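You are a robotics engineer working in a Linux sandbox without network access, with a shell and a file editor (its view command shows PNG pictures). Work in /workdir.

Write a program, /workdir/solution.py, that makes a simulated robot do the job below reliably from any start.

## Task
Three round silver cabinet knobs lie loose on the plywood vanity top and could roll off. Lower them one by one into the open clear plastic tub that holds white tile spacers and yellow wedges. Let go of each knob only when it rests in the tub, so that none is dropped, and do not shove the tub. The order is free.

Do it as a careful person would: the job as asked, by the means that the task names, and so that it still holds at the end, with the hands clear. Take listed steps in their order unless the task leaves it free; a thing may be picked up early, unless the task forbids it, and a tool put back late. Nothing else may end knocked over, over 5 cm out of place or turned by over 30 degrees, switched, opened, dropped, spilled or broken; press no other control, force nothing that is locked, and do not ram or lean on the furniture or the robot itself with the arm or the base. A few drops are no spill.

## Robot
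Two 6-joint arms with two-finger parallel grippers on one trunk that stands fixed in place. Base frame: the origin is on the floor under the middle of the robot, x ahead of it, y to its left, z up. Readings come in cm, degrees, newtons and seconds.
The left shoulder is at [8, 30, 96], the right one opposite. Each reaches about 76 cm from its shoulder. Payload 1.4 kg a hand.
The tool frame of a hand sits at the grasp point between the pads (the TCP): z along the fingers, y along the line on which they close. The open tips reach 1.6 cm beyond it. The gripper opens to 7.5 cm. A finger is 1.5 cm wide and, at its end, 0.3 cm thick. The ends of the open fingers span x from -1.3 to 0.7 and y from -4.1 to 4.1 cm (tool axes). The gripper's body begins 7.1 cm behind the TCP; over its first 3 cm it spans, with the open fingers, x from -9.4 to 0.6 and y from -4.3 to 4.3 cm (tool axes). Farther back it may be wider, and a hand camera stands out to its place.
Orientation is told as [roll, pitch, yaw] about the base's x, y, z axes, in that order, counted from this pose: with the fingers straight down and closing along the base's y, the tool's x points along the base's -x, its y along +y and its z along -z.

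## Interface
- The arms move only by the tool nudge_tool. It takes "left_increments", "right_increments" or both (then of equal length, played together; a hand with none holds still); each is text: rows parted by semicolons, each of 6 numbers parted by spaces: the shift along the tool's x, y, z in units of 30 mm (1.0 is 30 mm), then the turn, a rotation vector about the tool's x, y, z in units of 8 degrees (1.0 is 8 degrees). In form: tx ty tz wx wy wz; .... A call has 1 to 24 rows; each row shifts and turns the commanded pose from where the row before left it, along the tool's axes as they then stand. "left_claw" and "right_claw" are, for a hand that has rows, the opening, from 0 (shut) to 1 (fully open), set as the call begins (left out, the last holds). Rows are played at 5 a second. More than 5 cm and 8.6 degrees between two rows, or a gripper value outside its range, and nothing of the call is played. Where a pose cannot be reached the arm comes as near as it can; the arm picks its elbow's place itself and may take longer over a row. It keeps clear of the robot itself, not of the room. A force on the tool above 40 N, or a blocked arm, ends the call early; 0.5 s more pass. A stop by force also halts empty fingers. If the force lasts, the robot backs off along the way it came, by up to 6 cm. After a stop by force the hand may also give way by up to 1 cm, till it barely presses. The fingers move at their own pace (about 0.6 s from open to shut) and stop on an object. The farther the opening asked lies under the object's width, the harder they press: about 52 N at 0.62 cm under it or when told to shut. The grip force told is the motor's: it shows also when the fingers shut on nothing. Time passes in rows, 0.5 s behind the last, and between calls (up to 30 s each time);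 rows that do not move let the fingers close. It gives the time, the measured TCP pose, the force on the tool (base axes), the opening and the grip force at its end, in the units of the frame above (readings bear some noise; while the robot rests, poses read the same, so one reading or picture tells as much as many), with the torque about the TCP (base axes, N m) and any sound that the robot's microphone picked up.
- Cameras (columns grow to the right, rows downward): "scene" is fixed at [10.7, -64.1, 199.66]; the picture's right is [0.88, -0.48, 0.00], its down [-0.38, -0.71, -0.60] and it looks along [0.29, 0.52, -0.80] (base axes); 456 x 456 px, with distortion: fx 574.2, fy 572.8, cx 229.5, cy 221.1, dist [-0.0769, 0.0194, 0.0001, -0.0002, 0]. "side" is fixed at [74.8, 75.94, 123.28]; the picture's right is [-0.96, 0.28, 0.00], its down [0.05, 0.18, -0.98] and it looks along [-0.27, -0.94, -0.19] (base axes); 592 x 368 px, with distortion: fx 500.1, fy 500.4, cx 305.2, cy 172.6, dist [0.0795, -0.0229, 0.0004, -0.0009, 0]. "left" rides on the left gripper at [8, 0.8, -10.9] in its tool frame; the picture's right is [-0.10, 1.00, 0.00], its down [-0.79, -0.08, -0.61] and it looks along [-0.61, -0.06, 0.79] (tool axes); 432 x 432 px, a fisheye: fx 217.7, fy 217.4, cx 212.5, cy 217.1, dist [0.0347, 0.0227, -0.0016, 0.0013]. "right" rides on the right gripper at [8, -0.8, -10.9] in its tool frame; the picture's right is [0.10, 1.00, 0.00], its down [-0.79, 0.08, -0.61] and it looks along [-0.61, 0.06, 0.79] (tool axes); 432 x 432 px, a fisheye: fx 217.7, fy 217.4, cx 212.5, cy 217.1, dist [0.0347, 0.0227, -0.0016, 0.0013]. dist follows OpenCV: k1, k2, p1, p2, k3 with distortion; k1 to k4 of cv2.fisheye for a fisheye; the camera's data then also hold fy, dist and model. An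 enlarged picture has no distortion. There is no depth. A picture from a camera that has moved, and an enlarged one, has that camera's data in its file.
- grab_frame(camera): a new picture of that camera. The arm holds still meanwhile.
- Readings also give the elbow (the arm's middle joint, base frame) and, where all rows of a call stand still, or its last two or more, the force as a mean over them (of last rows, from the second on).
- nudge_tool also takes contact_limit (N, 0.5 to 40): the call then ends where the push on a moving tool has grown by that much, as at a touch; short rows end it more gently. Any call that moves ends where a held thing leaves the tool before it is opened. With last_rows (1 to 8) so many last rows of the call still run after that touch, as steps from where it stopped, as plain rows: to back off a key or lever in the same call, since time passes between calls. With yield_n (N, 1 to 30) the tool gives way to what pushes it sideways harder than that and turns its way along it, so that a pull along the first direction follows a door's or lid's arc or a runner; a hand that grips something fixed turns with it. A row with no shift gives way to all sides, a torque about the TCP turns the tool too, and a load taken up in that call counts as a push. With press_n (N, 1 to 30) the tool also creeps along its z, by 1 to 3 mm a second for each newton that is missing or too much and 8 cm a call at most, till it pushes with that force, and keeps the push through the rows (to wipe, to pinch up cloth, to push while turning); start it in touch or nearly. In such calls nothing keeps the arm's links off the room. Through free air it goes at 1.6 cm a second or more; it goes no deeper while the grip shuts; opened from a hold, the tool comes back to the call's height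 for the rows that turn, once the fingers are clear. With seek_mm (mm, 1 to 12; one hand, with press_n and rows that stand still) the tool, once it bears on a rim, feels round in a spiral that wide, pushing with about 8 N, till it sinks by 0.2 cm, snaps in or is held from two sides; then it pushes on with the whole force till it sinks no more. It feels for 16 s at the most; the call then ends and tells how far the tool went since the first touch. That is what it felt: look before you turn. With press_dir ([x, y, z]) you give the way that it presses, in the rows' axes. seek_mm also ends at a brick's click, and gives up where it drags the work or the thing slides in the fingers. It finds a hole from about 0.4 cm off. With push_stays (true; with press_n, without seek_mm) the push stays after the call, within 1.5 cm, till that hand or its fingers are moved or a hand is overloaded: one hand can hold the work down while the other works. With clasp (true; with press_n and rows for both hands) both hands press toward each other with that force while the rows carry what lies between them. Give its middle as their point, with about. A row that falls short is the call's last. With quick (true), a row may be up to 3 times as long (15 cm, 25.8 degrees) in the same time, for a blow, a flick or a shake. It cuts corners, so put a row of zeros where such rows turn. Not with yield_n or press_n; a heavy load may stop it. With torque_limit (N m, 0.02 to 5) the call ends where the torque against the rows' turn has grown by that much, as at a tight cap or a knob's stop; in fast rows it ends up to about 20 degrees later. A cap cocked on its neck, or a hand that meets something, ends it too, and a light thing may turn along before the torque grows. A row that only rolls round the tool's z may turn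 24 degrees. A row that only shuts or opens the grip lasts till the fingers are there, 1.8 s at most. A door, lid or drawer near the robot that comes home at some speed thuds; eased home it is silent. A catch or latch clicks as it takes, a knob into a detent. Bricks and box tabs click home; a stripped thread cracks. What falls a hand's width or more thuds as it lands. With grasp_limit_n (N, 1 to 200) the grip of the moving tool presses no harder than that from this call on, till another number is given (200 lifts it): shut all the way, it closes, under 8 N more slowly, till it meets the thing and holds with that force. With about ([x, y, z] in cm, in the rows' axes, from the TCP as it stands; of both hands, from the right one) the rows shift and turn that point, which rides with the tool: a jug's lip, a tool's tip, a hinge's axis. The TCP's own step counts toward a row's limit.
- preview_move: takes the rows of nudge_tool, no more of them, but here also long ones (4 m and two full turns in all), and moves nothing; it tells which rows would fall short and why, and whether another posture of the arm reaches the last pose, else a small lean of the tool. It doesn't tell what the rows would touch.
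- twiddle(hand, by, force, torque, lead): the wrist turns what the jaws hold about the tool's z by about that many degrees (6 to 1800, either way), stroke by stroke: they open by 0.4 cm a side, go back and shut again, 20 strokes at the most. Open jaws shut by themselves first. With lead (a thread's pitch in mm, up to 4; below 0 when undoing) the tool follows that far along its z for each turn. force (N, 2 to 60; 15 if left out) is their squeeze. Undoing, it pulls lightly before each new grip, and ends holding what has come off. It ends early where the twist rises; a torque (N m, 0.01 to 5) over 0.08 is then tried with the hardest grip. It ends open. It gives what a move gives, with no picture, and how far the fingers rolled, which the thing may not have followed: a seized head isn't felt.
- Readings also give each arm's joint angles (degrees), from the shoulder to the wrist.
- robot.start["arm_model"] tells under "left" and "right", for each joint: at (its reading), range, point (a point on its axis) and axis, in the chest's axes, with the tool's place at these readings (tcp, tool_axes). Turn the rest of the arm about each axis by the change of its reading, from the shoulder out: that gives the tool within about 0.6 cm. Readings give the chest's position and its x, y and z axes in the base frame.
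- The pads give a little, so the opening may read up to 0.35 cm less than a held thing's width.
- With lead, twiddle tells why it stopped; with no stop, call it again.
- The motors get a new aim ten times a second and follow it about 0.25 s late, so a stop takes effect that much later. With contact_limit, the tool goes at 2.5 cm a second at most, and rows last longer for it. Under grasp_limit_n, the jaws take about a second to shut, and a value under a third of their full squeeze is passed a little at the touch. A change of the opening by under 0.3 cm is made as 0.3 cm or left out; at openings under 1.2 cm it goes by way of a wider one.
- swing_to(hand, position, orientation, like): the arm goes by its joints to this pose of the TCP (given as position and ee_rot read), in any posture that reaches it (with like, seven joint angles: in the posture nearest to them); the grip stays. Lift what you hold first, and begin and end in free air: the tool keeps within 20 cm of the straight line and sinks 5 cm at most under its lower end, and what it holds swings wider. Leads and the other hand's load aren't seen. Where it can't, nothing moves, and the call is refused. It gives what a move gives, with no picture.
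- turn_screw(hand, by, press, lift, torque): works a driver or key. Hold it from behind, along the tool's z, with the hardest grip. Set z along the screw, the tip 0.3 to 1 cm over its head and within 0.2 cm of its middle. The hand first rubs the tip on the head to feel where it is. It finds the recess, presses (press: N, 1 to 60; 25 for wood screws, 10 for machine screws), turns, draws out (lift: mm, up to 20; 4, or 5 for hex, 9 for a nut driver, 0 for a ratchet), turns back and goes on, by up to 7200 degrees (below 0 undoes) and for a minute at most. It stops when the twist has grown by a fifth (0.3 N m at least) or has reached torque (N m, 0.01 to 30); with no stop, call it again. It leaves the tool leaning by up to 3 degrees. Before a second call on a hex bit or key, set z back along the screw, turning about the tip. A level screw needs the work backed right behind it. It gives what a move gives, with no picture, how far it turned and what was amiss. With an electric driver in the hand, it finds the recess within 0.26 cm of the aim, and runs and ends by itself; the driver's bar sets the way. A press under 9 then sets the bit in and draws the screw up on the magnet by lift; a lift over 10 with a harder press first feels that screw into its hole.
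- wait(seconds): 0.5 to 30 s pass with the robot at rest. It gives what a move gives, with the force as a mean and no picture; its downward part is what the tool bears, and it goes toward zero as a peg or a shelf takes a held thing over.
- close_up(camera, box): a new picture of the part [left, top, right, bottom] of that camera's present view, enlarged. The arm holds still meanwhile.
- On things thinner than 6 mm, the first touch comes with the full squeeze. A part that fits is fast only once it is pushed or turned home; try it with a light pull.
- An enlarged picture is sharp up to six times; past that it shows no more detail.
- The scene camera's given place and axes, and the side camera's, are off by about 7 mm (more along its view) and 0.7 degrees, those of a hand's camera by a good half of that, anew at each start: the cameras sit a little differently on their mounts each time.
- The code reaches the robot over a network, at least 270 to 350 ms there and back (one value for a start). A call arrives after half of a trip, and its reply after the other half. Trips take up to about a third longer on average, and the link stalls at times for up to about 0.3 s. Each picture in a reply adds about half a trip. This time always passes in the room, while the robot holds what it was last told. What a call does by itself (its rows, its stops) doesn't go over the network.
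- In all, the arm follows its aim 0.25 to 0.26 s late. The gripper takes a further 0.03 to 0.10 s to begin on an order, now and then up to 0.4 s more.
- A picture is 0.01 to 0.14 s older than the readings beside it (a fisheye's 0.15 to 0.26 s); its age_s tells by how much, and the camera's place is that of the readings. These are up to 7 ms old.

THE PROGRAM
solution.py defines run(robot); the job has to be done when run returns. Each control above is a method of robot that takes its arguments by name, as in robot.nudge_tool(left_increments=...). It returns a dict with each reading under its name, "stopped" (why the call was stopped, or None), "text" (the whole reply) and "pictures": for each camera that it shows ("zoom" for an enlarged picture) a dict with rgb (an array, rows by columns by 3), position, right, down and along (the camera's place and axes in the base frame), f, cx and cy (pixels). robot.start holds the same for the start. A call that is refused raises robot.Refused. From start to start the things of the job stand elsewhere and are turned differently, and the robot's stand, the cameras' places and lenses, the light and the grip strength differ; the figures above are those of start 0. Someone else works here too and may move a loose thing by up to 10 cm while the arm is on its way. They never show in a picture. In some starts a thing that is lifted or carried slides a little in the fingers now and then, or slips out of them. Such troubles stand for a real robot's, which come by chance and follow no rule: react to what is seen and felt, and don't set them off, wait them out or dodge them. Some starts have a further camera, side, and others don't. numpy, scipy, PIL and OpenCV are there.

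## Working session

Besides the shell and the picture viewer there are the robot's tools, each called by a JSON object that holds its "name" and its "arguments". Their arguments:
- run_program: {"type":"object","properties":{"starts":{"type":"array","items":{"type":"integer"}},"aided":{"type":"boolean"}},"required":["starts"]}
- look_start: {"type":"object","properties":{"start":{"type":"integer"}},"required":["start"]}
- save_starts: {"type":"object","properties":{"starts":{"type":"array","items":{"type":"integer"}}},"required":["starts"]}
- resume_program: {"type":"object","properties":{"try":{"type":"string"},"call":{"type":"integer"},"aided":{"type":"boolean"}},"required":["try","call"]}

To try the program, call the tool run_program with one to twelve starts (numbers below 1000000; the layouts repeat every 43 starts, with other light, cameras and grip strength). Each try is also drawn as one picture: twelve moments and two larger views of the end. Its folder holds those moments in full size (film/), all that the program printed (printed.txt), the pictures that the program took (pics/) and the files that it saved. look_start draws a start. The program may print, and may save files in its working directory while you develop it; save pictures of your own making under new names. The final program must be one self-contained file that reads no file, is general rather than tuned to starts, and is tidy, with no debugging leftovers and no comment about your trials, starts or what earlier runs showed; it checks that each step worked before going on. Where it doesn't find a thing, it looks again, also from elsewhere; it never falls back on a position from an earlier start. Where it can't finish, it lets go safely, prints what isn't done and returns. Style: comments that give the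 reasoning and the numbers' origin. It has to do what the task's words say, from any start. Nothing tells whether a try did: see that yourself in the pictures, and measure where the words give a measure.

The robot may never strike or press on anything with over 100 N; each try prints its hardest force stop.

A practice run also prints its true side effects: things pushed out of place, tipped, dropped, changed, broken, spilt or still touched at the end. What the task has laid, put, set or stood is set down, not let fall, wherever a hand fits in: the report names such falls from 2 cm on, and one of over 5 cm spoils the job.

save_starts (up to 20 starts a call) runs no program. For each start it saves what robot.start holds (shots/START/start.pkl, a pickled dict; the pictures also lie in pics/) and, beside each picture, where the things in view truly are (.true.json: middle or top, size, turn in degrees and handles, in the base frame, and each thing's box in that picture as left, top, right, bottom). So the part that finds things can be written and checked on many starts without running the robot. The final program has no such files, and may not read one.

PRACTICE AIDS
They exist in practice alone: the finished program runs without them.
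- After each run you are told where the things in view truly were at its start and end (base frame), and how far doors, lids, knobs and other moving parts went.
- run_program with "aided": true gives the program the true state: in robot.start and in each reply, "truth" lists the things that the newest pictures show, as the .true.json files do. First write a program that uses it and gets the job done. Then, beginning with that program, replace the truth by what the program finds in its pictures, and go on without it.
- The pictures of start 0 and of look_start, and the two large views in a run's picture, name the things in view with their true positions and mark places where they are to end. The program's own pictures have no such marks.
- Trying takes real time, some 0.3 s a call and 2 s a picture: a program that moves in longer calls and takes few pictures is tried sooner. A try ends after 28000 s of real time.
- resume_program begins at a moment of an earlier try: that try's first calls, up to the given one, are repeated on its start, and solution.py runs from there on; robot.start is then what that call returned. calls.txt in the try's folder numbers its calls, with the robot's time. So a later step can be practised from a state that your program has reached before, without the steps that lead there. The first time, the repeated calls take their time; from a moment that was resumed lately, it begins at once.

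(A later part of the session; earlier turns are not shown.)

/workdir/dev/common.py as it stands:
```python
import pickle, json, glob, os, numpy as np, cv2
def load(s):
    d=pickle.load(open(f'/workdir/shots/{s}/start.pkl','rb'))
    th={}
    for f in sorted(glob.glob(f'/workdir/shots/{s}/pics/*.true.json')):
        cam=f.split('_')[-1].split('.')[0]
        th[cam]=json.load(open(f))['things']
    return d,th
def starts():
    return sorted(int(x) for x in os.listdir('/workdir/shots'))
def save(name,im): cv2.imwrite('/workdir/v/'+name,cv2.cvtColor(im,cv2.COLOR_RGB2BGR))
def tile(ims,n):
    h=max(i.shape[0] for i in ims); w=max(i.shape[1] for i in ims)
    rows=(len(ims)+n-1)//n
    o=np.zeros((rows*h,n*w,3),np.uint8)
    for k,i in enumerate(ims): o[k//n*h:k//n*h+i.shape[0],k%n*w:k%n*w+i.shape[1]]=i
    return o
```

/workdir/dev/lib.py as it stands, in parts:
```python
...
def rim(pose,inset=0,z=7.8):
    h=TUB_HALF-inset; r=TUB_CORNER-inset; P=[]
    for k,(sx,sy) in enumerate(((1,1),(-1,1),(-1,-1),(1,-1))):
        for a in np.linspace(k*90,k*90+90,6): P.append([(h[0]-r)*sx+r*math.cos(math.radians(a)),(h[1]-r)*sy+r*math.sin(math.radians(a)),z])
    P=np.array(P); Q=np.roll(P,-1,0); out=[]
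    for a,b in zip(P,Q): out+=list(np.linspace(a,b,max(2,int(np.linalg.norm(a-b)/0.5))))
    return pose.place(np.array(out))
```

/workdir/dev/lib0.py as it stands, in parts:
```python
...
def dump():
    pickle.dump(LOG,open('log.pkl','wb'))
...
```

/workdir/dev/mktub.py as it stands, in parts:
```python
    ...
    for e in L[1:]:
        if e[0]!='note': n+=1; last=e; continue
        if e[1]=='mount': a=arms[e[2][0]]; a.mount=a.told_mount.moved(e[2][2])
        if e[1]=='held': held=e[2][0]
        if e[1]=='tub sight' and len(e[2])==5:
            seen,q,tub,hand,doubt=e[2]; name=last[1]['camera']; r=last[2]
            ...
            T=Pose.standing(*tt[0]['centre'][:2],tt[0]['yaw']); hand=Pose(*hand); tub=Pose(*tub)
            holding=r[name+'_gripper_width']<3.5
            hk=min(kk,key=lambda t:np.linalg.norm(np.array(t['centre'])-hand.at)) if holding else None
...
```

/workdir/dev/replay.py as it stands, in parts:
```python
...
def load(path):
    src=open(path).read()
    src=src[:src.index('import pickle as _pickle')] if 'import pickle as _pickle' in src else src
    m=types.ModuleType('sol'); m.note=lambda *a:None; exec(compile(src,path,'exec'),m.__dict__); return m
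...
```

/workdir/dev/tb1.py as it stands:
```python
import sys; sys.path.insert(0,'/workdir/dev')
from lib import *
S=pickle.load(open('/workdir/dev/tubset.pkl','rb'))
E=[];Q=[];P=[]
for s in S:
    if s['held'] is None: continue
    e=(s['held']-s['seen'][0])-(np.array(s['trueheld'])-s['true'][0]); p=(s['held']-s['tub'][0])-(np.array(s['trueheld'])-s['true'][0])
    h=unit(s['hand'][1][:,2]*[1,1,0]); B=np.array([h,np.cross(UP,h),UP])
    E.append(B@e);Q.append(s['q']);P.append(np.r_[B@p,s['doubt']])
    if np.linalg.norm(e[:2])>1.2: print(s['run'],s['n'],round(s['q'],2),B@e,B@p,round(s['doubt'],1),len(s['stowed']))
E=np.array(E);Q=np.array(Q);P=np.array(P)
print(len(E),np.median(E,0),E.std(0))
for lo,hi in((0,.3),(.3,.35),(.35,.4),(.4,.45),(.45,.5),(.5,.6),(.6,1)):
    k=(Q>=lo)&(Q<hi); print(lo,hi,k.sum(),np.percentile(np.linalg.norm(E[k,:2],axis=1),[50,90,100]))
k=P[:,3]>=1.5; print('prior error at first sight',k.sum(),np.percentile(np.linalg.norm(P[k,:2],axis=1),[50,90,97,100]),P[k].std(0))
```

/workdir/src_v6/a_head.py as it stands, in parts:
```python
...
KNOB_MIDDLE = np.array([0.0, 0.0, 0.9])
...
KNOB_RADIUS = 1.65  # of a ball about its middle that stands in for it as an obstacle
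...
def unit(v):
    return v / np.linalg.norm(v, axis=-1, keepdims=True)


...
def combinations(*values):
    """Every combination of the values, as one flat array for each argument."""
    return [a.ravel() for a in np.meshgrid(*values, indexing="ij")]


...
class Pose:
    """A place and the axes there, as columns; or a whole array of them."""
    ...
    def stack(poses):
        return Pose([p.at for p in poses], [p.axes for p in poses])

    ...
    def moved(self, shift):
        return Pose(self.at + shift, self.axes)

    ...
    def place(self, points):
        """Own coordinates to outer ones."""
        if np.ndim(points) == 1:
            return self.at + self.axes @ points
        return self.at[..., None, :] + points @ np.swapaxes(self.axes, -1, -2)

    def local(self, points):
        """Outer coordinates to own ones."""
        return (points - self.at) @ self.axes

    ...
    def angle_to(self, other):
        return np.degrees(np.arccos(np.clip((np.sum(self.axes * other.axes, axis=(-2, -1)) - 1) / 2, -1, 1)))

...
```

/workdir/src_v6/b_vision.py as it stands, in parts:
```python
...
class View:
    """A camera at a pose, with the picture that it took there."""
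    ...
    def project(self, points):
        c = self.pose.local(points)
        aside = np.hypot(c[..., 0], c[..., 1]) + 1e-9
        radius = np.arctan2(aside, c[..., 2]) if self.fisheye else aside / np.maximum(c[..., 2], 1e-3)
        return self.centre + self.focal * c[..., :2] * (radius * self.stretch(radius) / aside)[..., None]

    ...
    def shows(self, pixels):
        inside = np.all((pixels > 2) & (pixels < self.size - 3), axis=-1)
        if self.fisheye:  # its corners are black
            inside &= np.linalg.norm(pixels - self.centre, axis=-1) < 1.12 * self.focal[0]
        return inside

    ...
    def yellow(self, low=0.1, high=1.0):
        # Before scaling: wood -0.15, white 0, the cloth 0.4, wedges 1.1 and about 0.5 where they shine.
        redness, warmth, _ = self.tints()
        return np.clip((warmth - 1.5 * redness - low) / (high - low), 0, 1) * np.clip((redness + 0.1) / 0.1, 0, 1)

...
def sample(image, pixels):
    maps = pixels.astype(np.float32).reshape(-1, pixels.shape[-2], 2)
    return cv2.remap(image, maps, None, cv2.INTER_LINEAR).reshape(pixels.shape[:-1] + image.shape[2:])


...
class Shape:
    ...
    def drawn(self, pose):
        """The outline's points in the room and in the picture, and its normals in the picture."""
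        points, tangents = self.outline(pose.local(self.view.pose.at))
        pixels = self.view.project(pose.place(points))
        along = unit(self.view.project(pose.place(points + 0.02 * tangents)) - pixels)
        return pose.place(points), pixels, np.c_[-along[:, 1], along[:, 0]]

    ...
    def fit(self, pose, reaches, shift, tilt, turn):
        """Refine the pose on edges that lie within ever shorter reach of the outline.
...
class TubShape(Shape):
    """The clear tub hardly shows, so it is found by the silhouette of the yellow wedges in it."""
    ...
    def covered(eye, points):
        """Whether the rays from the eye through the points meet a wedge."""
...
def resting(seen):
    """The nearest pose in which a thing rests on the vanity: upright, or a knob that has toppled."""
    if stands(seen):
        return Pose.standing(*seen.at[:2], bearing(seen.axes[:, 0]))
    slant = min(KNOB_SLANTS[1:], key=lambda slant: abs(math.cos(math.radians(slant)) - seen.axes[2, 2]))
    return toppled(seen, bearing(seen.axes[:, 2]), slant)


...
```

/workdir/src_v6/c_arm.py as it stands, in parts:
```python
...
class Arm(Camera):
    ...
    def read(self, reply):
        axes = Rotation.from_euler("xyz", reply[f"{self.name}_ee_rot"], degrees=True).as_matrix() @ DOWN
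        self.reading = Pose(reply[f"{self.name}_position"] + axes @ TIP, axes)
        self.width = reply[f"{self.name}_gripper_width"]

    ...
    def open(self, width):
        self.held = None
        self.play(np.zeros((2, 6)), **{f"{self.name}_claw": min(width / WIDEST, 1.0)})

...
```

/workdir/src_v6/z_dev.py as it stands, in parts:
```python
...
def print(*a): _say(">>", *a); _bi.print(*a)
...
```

```bash
cd /workdir && python - <<'EOF'
s=open('dev/mktub.py').read()
s=s.replace("if e[0]!='note': n+=1; last=e; continue","if e[0]!='note':\n            n+=1; last=e\n            if e[0]=='nudge_tool': widths={a:e[2][a+'_gripper_width'] for a in arms}\n            continue").replace("r[name+'_gripper_width']","widths[name]")
open('dev/mktub.py','w').write(s)
EOF
OMP_NUM_THREADS=1 python dev/mktub.py | tail -3; python dev/tb1.py
```

```text
/workdir/runs/041_start22 12
/workdir/runs/041_start25 12
715
027_start2 100 0.41 [ 1.11  0.52 -1.  ] [ 0.28 -0.62 -0.65] 1.5 1
027_start2 153 0.33 [ 1.38  0.84 -1.01] [ 0.85  0.04 -1.05] 1.5 2
027_start8 225 0.35 [ 3.46 -0.27  3.55] [ 3.86 -0.36  2.28] 0.0 1
028_start12 52 0.21 [ 0.12  1.75 -0.82] [ 0.91  1.18 -1.41] 3.5 0
032_start48 286 0.08 [-1.46 -0.1  -1.52] [-0.72  0.15 -2.14] 0.0 2
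032_start55 99 0.56 [-0.86  1.18 -0.9 ] [-1.29  1.04 -1.  ] 1.5 0
032_start55 101 0.47 [-1.13  0.9  -0.87] [-1.09  1.   -0.94] 0.8 0
032_start55 104 0.59 [-1.21  0.89 -0.84] [-1.09  0.86 -0.86] 0.0 0
032_start55 106 0.55 [-1.25  0.9  -0.75] [-1.24  0.91 -0.77] 0.0 0
032_start57 184 0.37 [-1.11  0.64 -0.69] [-0.39  0.47 -0.58] 1.0 1
032_start57 187 0.46 [-2.04  1.19 -0.8 ] [-2.08  1.   -0.78] 0.2 1
032_start57 191 0.4 [-2.6   1.24 -0.72] [-2.6   1.63 -0.81] 0.0 1
032_start57 193 0.37 [-3.72  1.54 -0.59] [-2.82  1.48 -0.85] 0.0 1
034_start105 179 0.65 [-0.12  3.57  2.33] [-0.13  3.53  2.31] 0.0 1
036_start47 176 0.56 [-0.99 -0.85 -0.22] [ 0.19 -0.26 -0.69] 1.5 2
037_start58 43 0.77 [ 0.79  1.49 -0.42] [-0.21 -0.02 -0.71] 1.5 0
037_start59 212 0.58 [ 1.62 -0.18 -0.8 ] [ 0.75  0.19 -1.25] 1.5 2
039_start101 94 0.69 [ 0.91  1.64 -0.53] [-0.44 -0.17 -0.93] 1.5 1
039_start102 271 0.54 [ 2.07 -0.54 -1.03] [ 0.49 -0.52 -1.08] 1.5 2
039_start99 204 0.72 [-1.19 -0.34  0.26] [-0.99 -0.06  0.04] 1.2 2
041_start20 97 0.7 [-0.07 -3.7   2.41] [-0.12 -3.73  2.41] 0.0 0
041_start20 152 0.68 [ 0.87 -3.88  2.2 ] [ 0.86 -3.9   2.14] 0.0 1
686 [ 0.13  0.03 -0.67] [0.42 0.36 0.37]
0 0.3 20 [0.4  1.   1.76]
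0.3 0.35 33 [0.31 0.69 3.47]
0.35 0.4 39 [0.3  0.63 4.02]
0.4 0.45 47 [0.41 0.85 2.88]
0.45 0.5 52 [0.24 0.61 2.36]
0.5 0.6 143 [0.28 0.65 2.14]
0.6 1 352 [0.27 0.59 3.97]
prior error at first sight 173 [0.51 0.98 1.21 1.66] [0.4  0.42 0.35 0.21]
```

```bash
cd /workdir && cat > dev/tb2.py <<'EOF'
"""all local optima for each logged sight: error, edge quality, overlap"""
import sys; sys.path.insert(0,'/workdir/dev')
from lib import *
from multiprocessing import Pool
S=pickle.load(open('/workdir/dev/tubset.pkl','rb'))
def overlap(shape,pose):
    v=shape.view
    px=np.stack(combinations(np.arange(2,v.size[0],4.),np.arange(2,v.size[1],4.)),-1); px=px[v.shows(px)]
    eye=pose.local(v.pose.at); rays=v.rays(px)@pose.axes
    for k in shape.knobs:
        keep=np.linalg.norm(np.cross(k.place(KNOB_MIDDLE)-eye,rays),axis=1)>KNOB_RADIUS; px,rays=px[keep],rays[keep]
    # near the tub
    lo=np.array([-8,-9,0.5]); hi=np.array([8,9,4.5]); a=(lo-eye)/rays; b=(hi-eye)/rays
    near=np.maximum(np.minimum(a,b).max(1),0)<np.maximum(a,b).min(1)
    px,rays=px[near],rays[near]
    if len(px)==0: return 0,0,0
    c=shape.covered(eye,eye+rays); y=sample(shape.image,px[None])[0]>0.5
    return (c&y).sum()/max((c|y).sum(),1),(c&~y).sum()/max(c.sum(),1),(y&~c).sum()/max(y.sum(),1)
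def job(i):
    s=S[i]
    if s['held'] is None or np.linalg.norm(np.array(s['trueheld'])-s['held'])>3.3: return None
    v=View(s['pic'],Pose(*s['cam'])); shape=TubShape(v,[Pose(*k) for k in s['stowed']]); tub=Pose(*s['tub'])
    true=s['held']-(np.array(s['trueheld'])-s['true'][0])-[0,0,-0.67]
    out=[]
    for dx,dy in ((0,0),(0,-1.2),(0,1.2),(0,-2.4),(0,2.4),(0,-3.6),(0,3.6),(-2,0),(2,0)):
        p,q=shape.fit(tub.moved(tub.axes@[dx,dy,0]),(1.2, 0.8, 0.5, 0.3, 0.2, 0.15),shift=2,tilt=1.5+s['doubt'],turn=10)
        out.append(np.r_[dx,dy,(p.at-true)@tub.axes,q,overlap(shape,p),p.angle_to(resting(p)),(p.at-tub.at)@tub.axes])
    h=unit(s['hand'][1][:,2]*[1,1,0])
    return i,np.array(out),abs(h@tub.axes[:,1])
if __name__=='__main__':
    with Pool(2) as p: R=[r for r in p.map(job,range(len(S)),8) if r]
    pickle.dump(R,open('/workdir/dev/tb2.pkl','wb'))
EOF
time OMP_NUM_THREADS=1 OPENBLAS_NUM_THREADS=1 timeout 560 python dev/tb2.py
```

```text
real	1m48.478s
user	3m32.204s
sys	0m0.439s
```

```bash
cd /workdir && cat > dev/tb3.py <<'EOF'
import pickle,numpy as np
np.set_printoptions(precision=2,suppress=True,linewidth=200)
R=pickle.load(open('/workdir/dev/tb2.pkl','rb')); S=pickle.load(open('/workdir/dev/tubset.pkl','rb'))
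A=np.array([r[1] for r in R]); side=np.array([r[2] for r in R])
err=np.linalg.norm(A[...,2:4],axis=-1); q=A[...,5]; iou=A[...,6]; miss=A[...,7]; extra=A[...,8]
print(len(R))
for name,k in (('endon',side<0.5),('mid',(side>=0.5)&(side<0.85)),('side',side>=0.85)):
    print(name,k.sum())
    good=(err<0.8)&k[:,None]; bad=(err>1.6)&k[:,None]
    for n,v in (('q',q),('iou',iou),('miss',miss),('extra',extra),('q*iou',q*iou)):
        print('  ',n,'good',np.percentile(v[good],[1,5,25,50,95]),'bad',np.percentile(v[bad],[5,50,75,95,99,100]))
    for n,v in (('single',-np.arange(9)[None]+0*q),('q',q),('iou',iou),('q*iou',q*iou),('q+iou',q+iou),('q+2iou',q+2*iou)):
        e=err[np.arange(len(R)),v.argmax(1)][k]; print('   choose by',n,np.percentile(e,[50,90,97]),(e>1).sum(),(e>1.6).sum())
v=q+2*iou; b=v.argmax(1)
for i,r in enumerate(R):
    if err[i,b[i]]>1: s=S[r[0]]; print(s['run'],s['n'],round(side[i],2),len(s['stowed']),s['tilt'],A[i,b[i]],'| single',A[i,0,2:7])
EOF
python dev/tb3.py
```

```text
675
endon 302
   q good [0.39 0.47 0.57 0.62 0.72] bad [0.16 0.26 0.31 0.38 0.44 0.58]
   iou good [0.68 0.74 0.84 0.89 0.95] bad [0.36 0.51 0.56 0.63 0.81 0.87]
   miss good [0.01 0.02 0.05 0.08 0.23] bad [0.11 0.34 0.4  0.51 0.6  0.81]
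   extra good [0.   0.01 0.02 0.03 0.08] bad [0.16 0.33 0.39 0.47 0.55 0.79]
   q*iou good [0.27 0.36 0.48 0.55 0.68] bad [0.06 0.13 0.16 0.21 0.32 0.5 ]
   choose by single [0.31 0.73 1.19] 10 7
   choose by q [0.31 0.72 0.98] 9 5
   choose by iou [0.31 0.73 0.94] 9 5
   choose by q*iou [0.31 0.72 0.97] 9 5
   choose by q+iou [0.31 0.73 1.01] 10 5
   choose by q+2iou [0.31 0.74 1.01] 10 5
mid 13
   q good [0.43 0.44 0.58 0.6  0.75] bad [0.15 0.24 0.3  0.36 0.38 0.39]
   iou good [0.77 0.77 0.82 0.86 0.96] bad [0.36 0.51 0.62 0.7  0.8  0.82]
   miss good [0.02 0.02 0.06 0.09 0.21] bad [0.11 0.3  0.42 0.53 0.61 0.63]
   extra good [0.01 0.01 0.01 0.02 0.06] bad [0.09 0.29 0.38 0.53 0.64 0.68]
   q*iou good [0.37 0.37 0.47 0.52 0.71] bad [0.07 0.12 0.18 0.25 0.28 0.29]
   choose by single [0.37 0.6  0.77] 0 0
   choose by q [0.33 0.59 0.85] 0 0
   choose by iou [0.52 1.29 2.18] 2 1
   choose by q*iou [0.33 0.59 0.72] 0 0
   choose by q+iou [0.39 0.59 0.72] 0 0
   choose by q+2iou [0.44 0.59 0.72] 0 0
side 360
   q good [0.34 0.47 0.62 0.69 0.76] bad [0.14 0.25 0.31 0.41 0.64 0.77]
   iou good [0.65 0.77 0.9  0.95 0.99] bad [0.31 0.53 0.67 0.84 0.96 0.98]
   miss good [0.   0.   0.01 0.03 0.22] bad [0.02 0.22 0.38 0.62 0.68 0.79]
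   extra good [0.   0.   0.01 0.01 0.04] bad [0.02 0.26 0.48 0.62 0.69 0.76]
   q*iou good [0.26 0.38 0.55 0.64 0.74] bad [0.06 0.13 0.18 0.31 0.61 0.75]
   choose by single [0.28 0.61 1.16] 16 5
   choose by q [0.29 0.61 1.15] 16 5
   choose by iou [0.28 0.66 1.3 ] 18 6
   choose by q*iou [0.28 0.61 1.16] 15 5
   choose by q+iou [0.28 0.61 1.16] 15 5
   choose by q+2iou [0.28 0.62 1.28] 16 6
027_start2 100 0.18 1 14 [-2.    0.   -1.39 -0.22  0.46  0.59  0.89  0.07  0.05  4.73 -1.23 -0.88  0.47] | single [-1.32 -0.22  0.42  0.58  0.88]
027_start2 153 0.07 2 4 [-2.    0.   -1.31 -0.63  0.24  0.51  0.82  0.08  0.11  5.74 -0.46 -0.64 -0.14] | single [-1.26 -0.63  0.21  0.5   0.82]
027_start8 225 0.99 1 6 [ 0.    1.2   0.62  4.23 -3.71  0.6   0.6   0.39  0.01  0.32 -0.12  0.42 -0.76] | single [ 0.58  3.99 -3.78  0.48  0.63]
032_start48 276 0.25 2 23 [ 2.    0.    0.98 -0.23  0.46  0.31  0.66  0.28  0.12  1.4  -0.   -0.44  0.04] | single [ 0.94 -0.23  0.44  0.29  0.66]
032_start52 100 0.02 1 17 [ 2.    0.   -1.19 -0.12  0.03  0.59  0.85  0.09  0.07  3.83 -0.39  0.16 -0.34] | single [-1.19 -0.12  0.02  0.58  0.85]
032_start55 99 1.0 0 21 [ 0.    2.4  -1.21 -0.46  0.38  0.71  0.99  0.    0.01  2.27 -0.1   0.77  0.04] | single [-1.21 -0.49  0.37  0.7   0.99]
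032_start55 101 1.0 0 19 [ 0.    2.4  -0.95 -0.95  0.34  0.66  0.96  0.03  0.02  0.48  0.1   0.08  0.07] | single [-0.95 -0.97  0.33  0.62  0.96]
032_start55 104 1.0 0 19 [ 0.   -1.2  -0.92 -1.01  0.27  0.71  0.99  0.    0.01  0.48 -0.02  0.05  0.08] | single [-0.92 -1.01  0.27  0.71  0.99]
032_start55 106 1.0 0 20 [ 0.    2.4  -0.92 -1.05  0.16  0.75  0.99  0.01  0.    0.18  0.01  0.17  0.06] | single [-0.92 -1.07  0.16  0.75  0.99]
032_start57 184 0.35 1 4 [ 2.    0.    1.18 -0.15  0.12  0.33  0.83  0.1   0.09  6.09  0.65  0.15  0.22] | single [ 0.24 -0.25  0.22  0.4   0.74]
032_start57 187 0.24 1 8 [ 0.    0.    1.59 -0.62  0.32  0.43  0.87  0.08  0.06  0.56 -0.67 -0.14  0.21] | single [ 1.59 -0.62  0.32  0.43  0.87]
032_start57 191 0.24 1 7 [-2.    0.    1.95 -0.56  0.19  0.41  0.84  0.11  0.07  1.09 -0.96  0.39  0.06] | single [ 1.99 -0.56  0.18  0.38  0.84]
032_start57 193 0.24 1 6 [ 0.    0.    2.63 -0.51  0.14  0.39  0.7   0.14  0.22  0.9  -0.46  0.26 -0.04] | single [ 2.63 -0.51  0.14  0.39  0.7 ]
034_start105 179 1.0 1 7 [ 0.    0.    3.57  0.22 -3.    0.58  0.91  0.08  0.01  0.25  0.04 -0.01 -0.02] | single [ 3.57  0.22 -3.    0.58  0.91]
036_start47 115 0.97 1 2 [ 0.    1.2   0.48  2.05 -0.5   0.35  0.83  0.09  0.1   1.57  0.08  2.16 -0.85] | single [ 0.35 -0.15  0.4   0.53  0.65]
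036_start47 176 1.0 2 7 [-2.    0.   -0.79  1.03 -0.44  0.57  0.78  0.21  0.02  2.28 -0.52  1.21 -0.46] | single [-0.79  1.04 -0.45  0.56  0.78]
037_start56 171 1.0 2 9 [-2.    0.   -1.   -0.53 -0.39  0.72  0.93  0.06  0.    3.71 -0.69 -0.22 -1.19] | single [-0.99 -0.54 -0.38  0.72  0.93]
037_start58 43 1.0 0 19 [ 0.    1.2   1.42 -0.9  -0.25  0.77  0.98  0.01  0.01  5.75  1.42 -1.11 -0.3 ] | single [ 1.42 -0.91 -0.25  0.77  0.98]
037_start59 212 0.01 2 17 [-2.    0.   -1.71  0.2   0.16  0.58  0.85  0.09  0.07  4.38 -0.96  0.38 -0.42] | single [-1.68  0.2   0.14  0.55  0.85]
039_start101 94 1.0 1 11 [ 0.   -3.6   1.54 -1.1  -0.12  0.7   0.98  0.01  0.01  4.81  1.66 -1.55 -0.38] | single [ 1.55 -1.05 -0.14  0.69  0.97]
039_start102 271 0.16 2 13 [-2.    0.   -2.15  0.2   0.37  0.55  0.8   0.15  0.06  5.56 -1.58 -0.23 -0.04] | single [-2.13  0.2   0.36  0.54  0.81]
039_start130 207 0.94 2 83 [ 0.    1.2   0.78  0.77 -0.04  0.59  0.97  0.01  0.02  0.75  0.43 -0.02  0.07] | single [ 0.78  0.76 -0.04  0.59  0.97]
039_start99 204 1.0 2 99 [ 0.    3.6  -0.37  1.22 -0.94  0.72  1.    0.    0.    0.63 -0.29  0.23 -0.23] | single [-0.37  1.18 -0.94  0.71  1.  ]
039_start99 206 1.0 2 100 [ 2.    0.   -0.25  1.05 -0.89  0.67  0.95  0.05  0.    0.7   0.33  0.01  0.23] | single [-0.26  1.05 -0.89  0.67  0.95]
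039_start99 209 1.0 2 101 [ 0.    2.4  -0.31  0.99 -0.94  0.73  0.99  0.01  0.    0.25  0.27 -0.01  0.01] | single [-0.31  0.97 -0.94  0.73  0.98]
041_start20 152 1.0 1 7 [ 0.    1.2   3.82  1.11 -2.87  0.57  0.9   0.09  0.01  0.23 -0.03  0.01 -0.06] | single [ 3.81  1.1  -2.87  0.56  0.9 ]
```

```bash
cd /workdir && python - <<'EOF'
s=open('dev/tb2.py').read()
s=s.replace("    return (c&y).sum()/max((c|y).sum(),1),(c&~y).sum()/max(c.sum(),1),(y&~c).sum()/max(y.sum(),1)",
"""    return (c&y).sum()/max((c|y).sum(),1),simple(shape,pose),(y&~c).sum()/max(y.sum(),1)
def simple(shape,pose):
    v=shape.view
    px=4.0*np.argwhere(v.yellow()[::4,::4]>0.6)[:,::-1]
    eye=pose.local(v.pose.at); rays=v.rays(px)@pose.axes
    rays=rays[np.linalg.norm(np.cross(shape.middle-eye,rays),axis=1)<10]
    return 1-shape.covered(eye,eye+rays).sum()/max(len(rays),1)""").replace("return 0,0,0","return 0,1,1")
open('dev/tb2.py','w').write(s)
EOF
OMP_NUM_THREADS=1 OPENBLAS_NUM_THREADS=1 timeout 560 python dev/tb2.py; cat > dev/tb4.py <<'EOF'
import pickle,numpy as np
np.set_printoptions(precision=2,suppress=True,linewidth=200)
R=pickle.load(open('/workdir/dev/tb2.pkl','rb')); S=pickle.load(open('/workdir/dev/tubset.pkl','rb'))
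skip={('027_start8',225),('034_start105',179),('041_start20',152),('041_start20',97)}
R=[r for r in R if (S[r[0]]['run'],S[r[0]]['n']) not in skip and S[r[0]]['run'] not in('032_start55','039_start99')]
A=np.array([r[1] for r in R]); side=np.array([r[2] for r in R])
err=np.linalg.norm(A[...,2:4],axis=-1); q=A[...,5]; iou=A[...,6]; simple=A[...,7]; extra=A[...,8]
for name,k in (('endon',side<0.85),('side',side>=0.85)):
    print(name,k.sum())
    good=(err<0.8)&k[:,None]; bad=(err>1.6)&k[:,None]
    for n,v in (('q',q),('1-simple',1-simple),('1-extra',1-extra),('q*iou',q*iou),('q*(1-s)',q*(1-simple)),('q*(1-s)^2',q*(1-simple)**2),('q*(1-e)^2',q*(1-extra)**2)):
        print('  ',n,'good',np.percentile(v[good],[0,1,5,25,50]),'bad',np.percentile(v[bad],[50,75,90,95,99,100]), 'pass .3: %.3f %.3f'%((v[good]>.3).mean(),(v[bad]>.3).mean()))
v=q*(1-simple)**2; b=v[:,:5].argmax(1); i0=np.arange(len(R)); B=A[i0,b]; vb=v[i0,b]; e=err[i0,b]
print('chosen',np.percentile(e,[50,90,99,100]),(vb<0.3).sum(),(q[:,0]<0.3).sum())
print('gate rejects:')
for i,r in enumerate(R):
    s=S[r[0]]; d=np.linalg.norm(B[i,10:13])
    if vb[i]>0.3 and (d>s['doubt']+0.9 or B[i,9]>2.5*(1.5+s['doubt'])): print(s['run'],s['n'],'side %.1f'%side[i],'doubt %.1f'%s['doubt'],'v %.2f'%vb[i],'err',B[i,2:5],'corr',B[i,10:13],'tilt %.1f'%B[i,9])
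print('low:')
for i,r in enumerate(R):
    s=S[r[0]]
    if vb[i]<0.3: print(s['run'],s['n'],'side %.1f'%side[i],len(s['stowed']),'v %.2f'%vb[i],B[i,5:9],'err',B[i,2:5])
EOF
python dev/tb4.py
```

```text
endon 299
   q good [0.23 0.39 0.48 0.57 0.62] bad [0.26 0.31 0.35 0.38 0.43 0.58] pass .3: 0.999 0.297
   1-simple good [0.   0.   0.   0.89 0.96] bad [0.62 0.83 0.96 1.   1.   1.  ] pass .3: 0.881 0.766
   1-extra good [0.76 0.89 0.92 0.96 0.97] bad [0.67 0.73 0.78 0.85 0.94 0.97] pass .3: 1.000 0.999
   q*iou good [0.13 0.27 0.38 0.48 0.55] bad [0.13 0.16 0.19 0.21 0.32 0.5 ] pass .3: 0.982 0.011
   q*(1-s) good [0.   0.   0.   0.46 0.58] bad [0.15 0.22 0.28 0.32 0.41 0.58] pass .3: 0.855 0.076
   q*(1-s)^2 good [0.   0.   0.   0.41 0.56] bad [0.1  0.17 0.26 0.31 0.41 0.58] pass .3: 0.822 0.059
   q*(1-e)^2 good [0.14 0.29 0.42 0.53 0.58] bad [0.12 0.15 0.18 0.21 0.33 0.51] pass .3: 0.989 0.012
side 341
   q good [0.14 0.35 0.48 0.62 0.69] bad [0.25 0.31 0.37 0.4  0.68 0.77] pass .3: 0.994 0.284
   1-simple good [0.   0.   0.   0.79 0.98] bad [0.76 0.92 0.98 1.   1.   1.  ] pass .3: 0.814 0.762
   1-extra good [0.42 0.9  0.96 0.98 0.99] bad [0.74 0.88 0.96 0.98 0.99 1.  ] pass .3: 1.000 0.995
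   q*iou good [0.04 0.27 0.38 0.55 0.65] bad [0.13 0.18 0.24 0.29 0.67 0.75] pass .3: 0.981 0.042
   q*(1-s) good [0.   0.   0.   0.41 0.62] bad [0.16 0.24 0.31 0.36 0.68 0.77] pass .3: 0.795 0.127
   q*(1-s)^2 good [0.   0.   0.   0.35 0.59] bad [0.12 0.22 0.3  0.34 0.67 0.77] pass .3: 0.764 0.097
   q*(1-e)^2 good [0.02 0.28 0.43 0.6  0.67] bad [0.12 0.2  0.27 0.31 0.67 0.76] pass .3: 0.988 0.059
chosen [0.29 0.65 2.11 5.16] 130 4
gate rejects:
026_start9 256 side 0.6 doubt 1.5 v 0.36 err [ 2.95  3.4  -2.22] corr [ 2.83  3.3  -1.96] tilt 5.1
027_start10 162 side 0.4 doubt 1.5 v 0.33 err [-2.75  3.2  -2.04] corr [-2.32  3.23 -1.99] tilt 1.7
032_start43 115 side 1.0 doubt 1.5 v 0.30 err [-0.15  1.42 -1.03] corr [-0.61  2.26 -1.52] tilt 2.3
032_start57 191 side 0.2 doubt 0.0 v 0.35 err [ 1.99 -0.56  0.18] corr [-0.93  0.38  0.04] tilt 1.2
036_start45 112 side 0.4 doubt 1.5 v 0.36 err [ 4.26 -2.92 -2.87] corr [ 4.72 -2.69 -2.71] tilt 0.7
low:
026_start14 320 side 0.0 1 v 0.23 [0.65 0.85 0.4  0.06] err [ 0.06  0.06 -0.05]
026_start14 376 side 0.2 2 v 0.28 [0.57 0.85 0.3  0.05] err [-0.25 -0.11 -0.24]
026_start14 384 side 0.2 2 v 0.19 [0.51 0.82 0.38 0.04] err [ 0.08 -0.2   0.1 ]
027_start1 102 side 0.9 1 v 0.00 [0.67 0.96 1.   0.02] err [ 0.38 -0.25 -0.13]
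027_start10 169 side 0.4 2 v 0.30 [0.56 0.83 0.27 0.02] err [ 0.21 -0.22  0.06]
027_start2 36 side 1.0 0 v 0.00 [0.68 0.95 1.   0.01] err [ 0.58  0.19 -0.01]
027_start2 38 side 1.0 0 v 0.26 [0.63 0.82 0.36 0.  ] err [ 0.02  0.21 -0.02]
027_start2 41 side 1.0 0 v 0.00 [0.65 0.94 1.   0.  ] err [-0.1   0.22  0.01]
027_start2 43 side 1.0 0 v 0.00 [0.63 0.85 1.   0.01] err [-0.13  0.15  0.01]
027_start2 100 side 0.2 1 v 0.00 [0.58 0.88 1.   0.05] err [-1.32 -0.22  0.42]
027_start2 107 side 0.3 1 v 0.00 [0.54 0.88 1.   0.02] err [-0.28  0.19  0.24]
027_start2 153 side 0.1 2 v 0.00 [0.5  0.82 1.   0.12] err [-1.26 -0.63  0.21]
027_start2 158 side 0.0 2 v 0.00 [0.53 0.83 1.   0.04] err [-0.31  0.16  0.49]
027_start2 160 side 0.0 2 v 0.00 [0.54 0.84 1.   0.06] err [-0.24  0.09  0.3 ]
027_start4 333 side 0.4 2 v 0.00 [0.63 0.91 1.   0.02] err [-0.1   0.01 -0.74]
027_start4 341 side 0.3 2 v 0.03 [0.5  0.85 0.75 0.01] err [-0.06  0.01 -0.77]
027_start8 74 side 0.2 0 v 0.00 [0.64 0.88 1.   0.01] err [-0.4  -0.14  0.02]
027_start8 80 side 0.2 0 v 0.00 [0.65 0.8  1.   0.01] err [-0.28 -0.04  0.05]
027_start8 82 side 0.2 0 v 0.00 [0.65 0.8  1.   0.01] err [-0.18 -0.06 -0.04]
028_start12 106 side 1.0 1 v 0.00 [0.65 0.95 1.   0.03] err [-0.39  0.69  0.02]
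028_start12 115 side 0.9 1 v 0.00 [0.57 0.94 1.   0.02] err [-0.13  0.13 -0.01]
028_start12 163 side 0.3 2 v 0.00 [0.56 0.83 1.   0.05] err [ 0.36 -0.04  0.01]
028_start12 168 side 0.2 2 v 0.00 [0.48 0.69 1.   0.04] err [0.19 0.11 0.05]
028_start12 170 side 0.2 2 v 0.00 [0.47 0.68 1.   0.04] err [0.14 0.12 0.06]
028_start13 200 side 1.0 1 v 0.00 [0.73 0.99 1.   0.  ] err [-0.3  -0.15 -0.23]
028_start13 202 side 1.0 1 v 0.26 [0.76 0.99 0.42 0.  ] err [ 0.09 -0.1   0.  ]
028_start13 205 side 1.0 1 v 0.00 [0.76 0.99 1.   0.01] err [ 0.15 -0.08 -0.01]
028_start13 207 side 1.0 1 v 0.00 [0.73 0.98 1.   0.01] err [ 0.13 -0.11  0.01]
028_start13 262 side 0.5 2 v 0.26 [0.73 0.94 0.4  0.03] err [-0.22 -0.28  0.02]
028_start17 102 side 1.0 1 v 0.00 [0.56 0.72 1.   0.01] err [-0.15  0.13  0.18]
032_start43 46 side 1.0 0 v 0.18 [0.74 0.98 0.5  0.01] err [-0.16 -0.19 -0.1 ]
032_start43 51 side 1.0 0 v 0.00 [0.75 0.99 1.   0.  ] err [-0.05 -0.36 -0.01]
032_start43 53 side 1.0 0 v 0.00 [0.73 0.98 1.   0.01] err [ 0.02 -0.24  0.03]
032_start43 121 side 1.0 1 v 0.08 [0.73 0.98 0.67 0.01] err [-0.03 -0.29 -0.03]
032_start43 123 side 1.0 1 v 0.00 [0.71 0.99 1.   0.01] err [-0.05 -0.12  0.01]
032_start43 167 side 1.0 2 v 0.00 [0.59 0.92 1.   0.04] err [ 0.08 -0.3  -0.09]
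032_start43 169 side 1.0 2 v 0.22 [0.39 0.92 0.25 0.04] err [-0.19 -0.35 -0.13]
032_start43 174 side 1.0 2 v 0.00 [0.54 0.95 1.   0.02] err [-0.17 -0.39  0.08]
032_start48 180 side 0.2 1 v 0.19 [0.58 0.88 0.43 0.09] err [ 0.64  0.25 -0.21]
032_start48 276 side 0.3 2 v 0.00 [0.29 0.66 1.   0.12] err [ 0.94 -0.23  0.44]
032_start48 281 side 0.2 2 v 0.12 [0.16 0.7  0.12 0.1 ] err [ 0.89 -0.44  0.61]
032_start48 286 side 0.2 2 v 0.16 [0.21 0.53 0.11 0.28] err [-1.31 -0.92 -0.77]
032_start52 149 side 0.2 2 v 0.05 [0.49 0.85 0.67 0.05] err [-0.66  0.48  0.1 ]
032_start57 110 side 0.0 0 v 0.15 [0.58 0.85 0.5  0.02] err [ 0.   -0.06  0.04]
032_start62 49 side 0.9 0 v 0.00 [0.7  0.98 1.   0.01] err [ 0.27 -0.33 -0.22]
032_start62 55 side 0.9 0 v 0.00 [0.73 0.98 1.   0.  ] err [ 0.17 -0.29 -0.09]
032_start62 57 side 0.9 0 v 0.00 [0.73 0.98 1.   0.  ] err [ 0.23 -0.24 -0.  ]
032_start62 178 side 1.0 2 v 0.00 [0.71 0.98 1.   0.  ] err [ 0.27 -0.18 -0.29]
032_start62 183 side 1.0 2 v 0.19 [0.74 0.98 0.5  0.  ] err [-0.02 -0.1   0.03]
032_start62 185 side 1.0 2 v 0.08 [0.74 0.97 0.67 0.01] err [-0.04 -0.08 -0.  ]
034_start55 82 side 1.0 0 v 0.00 [0.74 0.98 1.   0.01] err [0.06 0.22 0.02]
034_start55 130 side 0.1 1 v 0.00 [0.62 0.8  1.   0.04] err [ 0.87 -0.37  0.17]
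034_start55 136 side 0.1 1 v 0.00 [0.56 0.8  1.   0.  ] err [ 0.45 -0.13  0.14]
034_start55 138 side 0.1 1 v 0.00 [0.58 0.77 1.   0.02] err [ 0.32 -0.11  0.1 ]
034_start55 189 side 1.0 2 v 0.00 [0.65 0.93 1.   0.01] err [-0.85  0.53  0.43]
034_start55 198 side 1.0 2 v 0.00 [0.6  0.93 1.   0.01] err [-0.19  0.26  0.22]
034_start57 95 side 0.1 0 v 0.29 [0.48 0.9  0.22 0.08] err [-0.24 -0.13 -0.14]
034_start57 182 side 0.3 1 v 0.10 [0.62 0.86 0.6  0.01] err [ 0.05 -0.14  0.11]
034_start57 242 side 0.3 2 v 0.07 [0.62 0.89 0.67 0.02] err [ 0.01 -0.03 -0.  ]
036_start44 66 side 1.0 0 v 0.18 [0.74 0.97 0.5  0.01] err [-0.08  0.   -0.15]
036_start44 122 side 1.0 1 v 0.00 [0.61 0.91 1.   0.  ] err [ 0.42 -0.16  0.01]
036_start44 128 side 0.9 1 v 0.02 [0.53 0.86 0.8  0.01] err [ 0.14 -0.28  0.1 ]
036_start44 187 side 1.0 2 v 0.00 [0.55 0.9  1.   0.07] err [ 0.59 -0.4  -0.2 ]
036_start44 189 side 1.0 2 v 0.19 [0.28 0.45 0.18 0.5 ] err [0.34 2.9  0.12]
036_start44 192 side 1.0 2 v 0.00 [0.46 0.9  1.   0.04] err [ 0.08  0.05 -0.06]
036_start44 195 side 1.0 2 v 0.00 [0.48 0.9  1.   0.05] err [ 0.13 -0.12 -0.07]
036_start45 120 side 0.4 1 v 0.25 [0.25 0.58 0.   0.39] err [ 2.35 -2.22 -1.63]
036_start45 162 side 0.1 2 v 0.00 [0.63 0.88 1.   0.05] err [-0.69 -0.15 -0.14]
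036_start45 172 side 0.0 2 v 0.00 [0.66 0.9  1.   0.03] err [-0.03 -0.01  0.17]
036_start46 58 side 1.0 0 v 0.00 [0.71 0.97 1.   0.01] err [ 0.3  -0.07 -0.07]
036_start46 144 side 0.3 1 v 0.00 [0.61 0.84 1.   0.01] err [-0.16 -0.15 -0.87]
036_start46 150 side 0.3 1 v 0.00 [0.59 0.78 1.   0.  ] err [-0.02  0.06 -0.74]
036_start46 152 side 0.3 1 v 0.00 [0.63 0.85 1.   0.01] err [ 0.02 -0.01 -0.7 ]
036_start49 145 side 1.0 0 v 0.00 [0.72 0.98 1.   0.01] err [ 0.14 -0.31 -0.11]
036_start49 148 side 1.0 0 v 0.00 [0.69 0.94 1.   0.01] err [ 0.23 -0.44 -0.03]
036_start49 151 side 1.0 0 v 0.00 [0.75 0.99 1.   0.  ] err [ 0.14 -0.34 -0.08]
036_start49 153 side 1.0 0 v 0.00 [0.73 0.99 1.   0.  ] err [ 0.11 -0.37 -0.05]
036_start49 204 side 1.0 1 v 0.00 [0.72 0.99 1.   0.  ] err [-0.02 -0.2  -0.19]
036_start49 206 side 1.0 1 v 0.00 [0.73 0.96 1.   0.01] err [ 0.1  -0.25  0.  ]
036_start49 209 side 1.0 1 v 0.00 [0.74 0.99 1.   0.  ] err [ 0.04 -0.22  0.02]
036_start49 211 side 1.0 1 v 0.00 [0.73 0.98 1.   0.01] err [ 0.02 -0.16 -0.01]
036_start51 39 side 0.2 0 v 0.00 [0.67 0.93 1.   0.02] err [-0.48 -0.08  0.05]
036_start51 45 side 0.2 0 v 0.00 [0.66 0.91 1.   0.02] err [-0.31  0.01  0.09]
036_start51 49 side 0.2 0 v 0.00 [0.67 0.91 1.   0.02] err [-0.17 -0.03  0.04]
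037_start54 101 side 0.4 1 v 0.00 [0.68 0.91 1.   0.02] err [ 0.25 -0.21 -0.12]
037_start54 109 side 0.4 1 v 0.09 [0.61 0.88 0.62 0.01] err [-0.08 -0.06  0.  ]
037_start56 112 side 1.0 1 v 0.00 [0.72 0.96 1.   0.01] err [ 0.19 -0.26 -0.05]
037_start56 119 side 1.0 1 v 0.00 [0.76 0.95 1.   0.  ] err [ 0.28 -0.29  0.02]
037_start56 171 side 1.0 2 v 0.00 [0.72 0.93 1.   0.  ] err [-0.99 -0.54 -0.38]
037_start56 176 side 1.0 2 v 0.00 [0.73 0.96 1.   0.  ] err [-0.07 -0.03 -0.02]
037_start56 178 side 1.0 2 v 0.00 [0.73 0.93 1.   0.  ] err [-0.02  0.04  0.02]
037_start58 108 side 1.0 1 v 0.29 [0.59 0.86 0.29 0.02] err [ 0.05 -0.02 -0.01]
037_start58 115 side 1.0 1 v 0.27 [0.51 0.78 0.27 0.01] err [ 0.12 -0.27  0.34]
037_start60 105 side 1.0 1 v 0.07 [0.66 0.9  0.67 0.01] err [-0.14  0.09  0.09]
037_start61 179 side 0.0 2 v 0.00 [0.52 0.86 1.   0.08] err [ 0.41 -0.32  0.03]
037_start87 190 side 0.9 1 v 0.00 [0.6  0.89 1.   0.  ] err [-0.36  0.04 -0.76]
037_start91 41 side 0.1 0 v 0.00 [0.6  0.9  1.   0.07] err [0.25 0.4  0.02]
037_start91 47 side 0.0 0 v 0.07 [0.65 0.91 0.67 0.04] err [0.21 0.07 0.08]
037_start91 49 side 0.0 0 v 0.00 [0.62 0.91 1.   0.04] err [0.2  0.08 0.09]
037_start91 91 side 0.0 1 v 0.00 [0.65 0.91 1.   0.05] err [ 0.47 -0.04 -0.12]
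037_start91 96 side 0.0 1 v 0.00 [0.65 0.88 1.   0.03] err [ 0.51 -0.3  -0.03]
037_start91 99 side 0.0 1 v 0.00 [0.63 0.87 1.   0.02] err [ 0.48 -0.23  0.06]
037_start91 146 side 0.3 2 v 0.00 [0.64 0.88 1.   0.04] err [ 0.34  0.78 -0.05]
037_start91 154 side 0.3 2 v 0.00 [0.63 0.89 1.   0.03] err [ 0.03 -0.26  0.03]
037_start91 156 side 0.3 2 v 0.00 [0.54 0.86 1.   0.03] err [-0.04 -0.25  0.05]
038_start97 49 side 1.0 0 v 0.23 [0.69 0.82 0.42 0.  ] err [ 0.03 -0.09  0.07]
038_start97 150 side 1.0 0 v 0.21 [0.69 0.94 0.44 0.  ] err [ 0.16 -0.15 -0.09]
038_start97 239 side 1.0 1 v 0.00 [0.62 0.9  1.   0.01] err [-0.04 -0.24 -0.06]
038_start97 246 side 0.9 1 v 0.03 [0.63 0.94 0.8  0.01] err [ 0.06 -0.17  0.07]
039_start102 167 side 0.9 0 v 0.00 [0.58 0.64 1.   0.  ] err [ 0.13 -0.09 -0.03]
039_start102 169 side 0.9 0 v 0.00 [0.67 0.89 1.   0.  ] err [ 0.06 -0.15 -0.12]
039_start148 43 side 1.0 0 v 0.24 [0.68 0.89 0.41 0.  ] err [-0.16 -0.47 -0.1 ]
039_start148 48 side 1.0 0 v 0.00 [0.74 0.97 1.   0.01] err [-0.01 -0.32 -0.04]
039_start92 114 side 1.0 0 v 0.00 [0.72 0.98 1.   0.01] err [ 0.2  -0.27 -0.15]
039_start92 120 side 1.0 0 v 0.00 [0.75 0.99 1.   0.  ] err [ 0.12 -0.43  0.04]
039_start92 122 side 1.0 0 v 0.00 [0.73 0.98 1.   0.  ] err [ 0.09 -0.33  0.07]
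039_start92 172 side 1.0 1 v 0.00 [0.73 0.98 1.   0.  ] err [ 0.03 -0.26 -0.1 ]
039_start92 177 side 1.0 1 v 0.05 [0.75 0.99 0.75 0.  ] err [ 0.02 -0.18 -0.06]
039_start92 179 side 1.0 1 v 0.00 [0.74 0.98 1.   0.  ] err [ 0.01 -0.15  0.  ]
039_start92 224 side 0.9 2 v 0.00 [0.72 0.97 1.   0.01] err [ 0.51 -0.25 -0.55]
039_start92 229 side 0.9 2 v 0.00 [0.74 0.97 1.   0.  ] err [ 0.62 -0.36 -0.47]
039_start92 231 side 0.9 2 v 0.00 [0.72 0.97 1.   0.  ] err [ 0.49 -0.36 -0.43]
041_start22 55 side 1.0 0 v 0.00 [0.72 0.98 1.   0.  ] err [-0.12  0.03 -0.22]
041_start22 60 side 1.0 0 v 0.00 [0.74 0.98 1.   0.  ] err [ 0.01  0.37 -0.06]
041_start22 62 side 1.0 0 v 0.00 [0.73 0.98 1.   0.  ] err [-0.02  0.26 -0.06]
041_start22 115 side 0.4 1 v 0.00 [0.72 0.94 1.   0.02] err [0.19 0.34 0.03]
041_start22 168 side 1.0 2 v 0.00 [0.69 0.94 1.   0.01] err [-0.32  0.05 -0.22]
041_start22 173 side 1.0 2 v 0.00 [0.68 0.97 1.   0.  ] err [0.   0.14 0.02]
041_start22 175 side 1.0 2 v 0.00 [0.67 0.97 1.   0.01] err [0.01 0.12 0.06]
041_start25 219 side 0.3 2 v 0.00 [0.59 0.79 1.   0.01] err [0.51 0.16 0.03]
```

```bash
cd /workdir && sed -i 's/^v=q\*(1-simple)\*\*2;/v=q*iou;/' dev/tb4.py && python dev/tb4.py | sed -n '17,$p'; grep -h "stayed" runs/0[34]*/notes.txt | awk '{print $2}' | sort -n | awk '{a[NR]=$1} END{print NR, a[1],a[2],a[3],a[4],a[5],a[int(NR/20)],a[int(NR/2)]}'; grep -H "stayed" runs/0[34]*/notes.txt | awk '$3<20' | head -20
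```

```text
chosen [0.29 0.64 1.69 2.68] 8 4
gate rejects:
028_start17 102 side 1.0 doubt 0.0 v 0.41 err [-0.15  0.14  0.19] corr [-0.11  0.9   0.41] tilt 0.2
032_start57 191 side 0.2 doubt 0.0 v 0.32 err [ 1.99 -0.56  0.18] corr [-0.93  0.38  0.04] tilt 1.2
low:
028_start12 165 side 0.2 2 v 0.22 [0.45 0.5  0.11 0.02] err [0.1  0.12 0.09]
028_start17 159 side 0.9 2 v 0.28 [0.41 0.68 0.08 0.05] err [-0.15 -0.48 -0.06]
032_start48 276 side 0.3 2 v 0.19 [0.29 0.66 1.   0.12] err [ 0.94 -0.23  0.44]
032_start48 281 side 0.2 2 v 0.13 [0.23 0.59 0.43 0.26] err [-1.69  1.17 -1.38]
032_start48 284 side 0.3 2 v 0.27 [0.39 0.7  0.09 0.06] err [-0.36 -0.    0.21]
032_start48 286 side 0.2 2 v 0.11 [0.21 0.53 0.11 0.28] err [-1.31 -0.92 -0.77]
032_start57 184 side 0.3 1 v 0.30 [0.4  0.74 0.05 0.07] err [ 0.24 -0.25  0.22]
032_start57 193 side 0.2 1 v 0.27 [0.39 0.7  0.04 0.22] err [ 2.63 -0.51  0.14]
184 0.00 9.44 12.81 13.75 14.31 17.44 49.31
runs/032_start48/notes.txt:    stayed 17.25 0.00
runs/032_start48/notes.txt:    stayed 17.25 0.00
runs/032_start48/notes.txt:    stayed 13.75 0.00
runs/032_start48/notes.txt:    stayed 18.00 0.00
runs/032_start55/notes.txt:    stayed 9.44 0.00
runs/033_start48/notes.txt:    stayed 17.44 0.00
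runs/034_start48/notes.txt:    stayed 0.00 18.50
runs/034_start57/notes.txt:    stayed 19.81 0.00
runs/034_start86/notes.txt:    stayed 19.38 0.00
runs/035_start48/notes.txt:    stayed 18.06 0.00
runs/035_start48/notes.txt:    stayed 12.81 0.00
runs/036_start44/notes.txt:    stayed 18.25 0.00
runs/036_start44/notes.txt:    stayed 14.31 0.00
runs/036_start51/notes.txt:    stayed 14.75 0.00
runs/039_start102/notes.txt:    stayed 19.75 0.00
```

```bash
cd /workdir && cat > dev/tb5.py <<'EOF'
import sys; sys.path.insert(0,'/workdir/dev')
from lib import *
S=pickle.load(open('/workdir/dev/tubset.pkl','rb')); ims=[]
for a in sys.argv[1:]:
    run,n=a.split(':'); s=[s for s in S if s['run'].endswith(run) and s['n']==int(n)][0]
    v=View(s['pic'],Pose(*s['cam'])); shape=TubShape(v,[Pose(*k) for k in s['stowed']]); p=Pose(*s['seen'])
    im=cv2.resize(v.rgb.astype(np.uint8),None,fx=2,fy=2,interpolation=cv2.INTER_CUBIC)
    for u in shape.drawn(p)[1]: cv2.circle(im,tuple(int(x) for x in 2*u),1,(0,0,255),-1)
    for u in v.project(rim(p)): cv2.circle(im,tuple(int(x) for x in 2*u),1,(255,0,255),-1)
    cv2.putText(im,a,(5,20),0,0.7,(0,255,0),2); ims.append(im[:520]); print(a,s['trueheld'],s['held'],s['true'][0],s['seen'][0])
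save('a.png',tile(ims,2))
EOF
python dev/tb5.py 032_start57:184 032_start57:187 032_start57:191 032_start57:193 039_start102:271 037_start58:43
```

```text
032_start57:184 [63.5, -12.3, 101.7] [ 63.96 -11.54 101.12] [ 62.8 -15.2  89.6] [ 64.5  -14.78  89.71]
032_start57:187 [65.1, -12.6, 101.6] [ 63.87 -11.46 100.82] [ 62.8 -15.2  89.6] [ 63.73 -14.99  89.61]
032_start57:191 [66.0, -13.5, 99.4] [ 64.21 -11.73  98.59] [ 62.8 -15.2  89.6] [ 63.72 -14.41  89.51]
032_start57:193 [66.2, -13.4, 97.9] [ 64.21 -11.78  97.05] [ 62.8 -15.2  89.6] [ 64.65 -14.78  89.34]
039_start102:271 [56.9, -7.7, 102.5] [ 56.18  -6.27 101.42] [66.  -7.1 89.6] [63.24 -5.01 89.55]
037_start58:43 [54.2, 0.2, 101.7] [ 55.31  -0.42 100.99] [59.7 -0.3 89.6] [59.97 -2.38 89.3 ]
```

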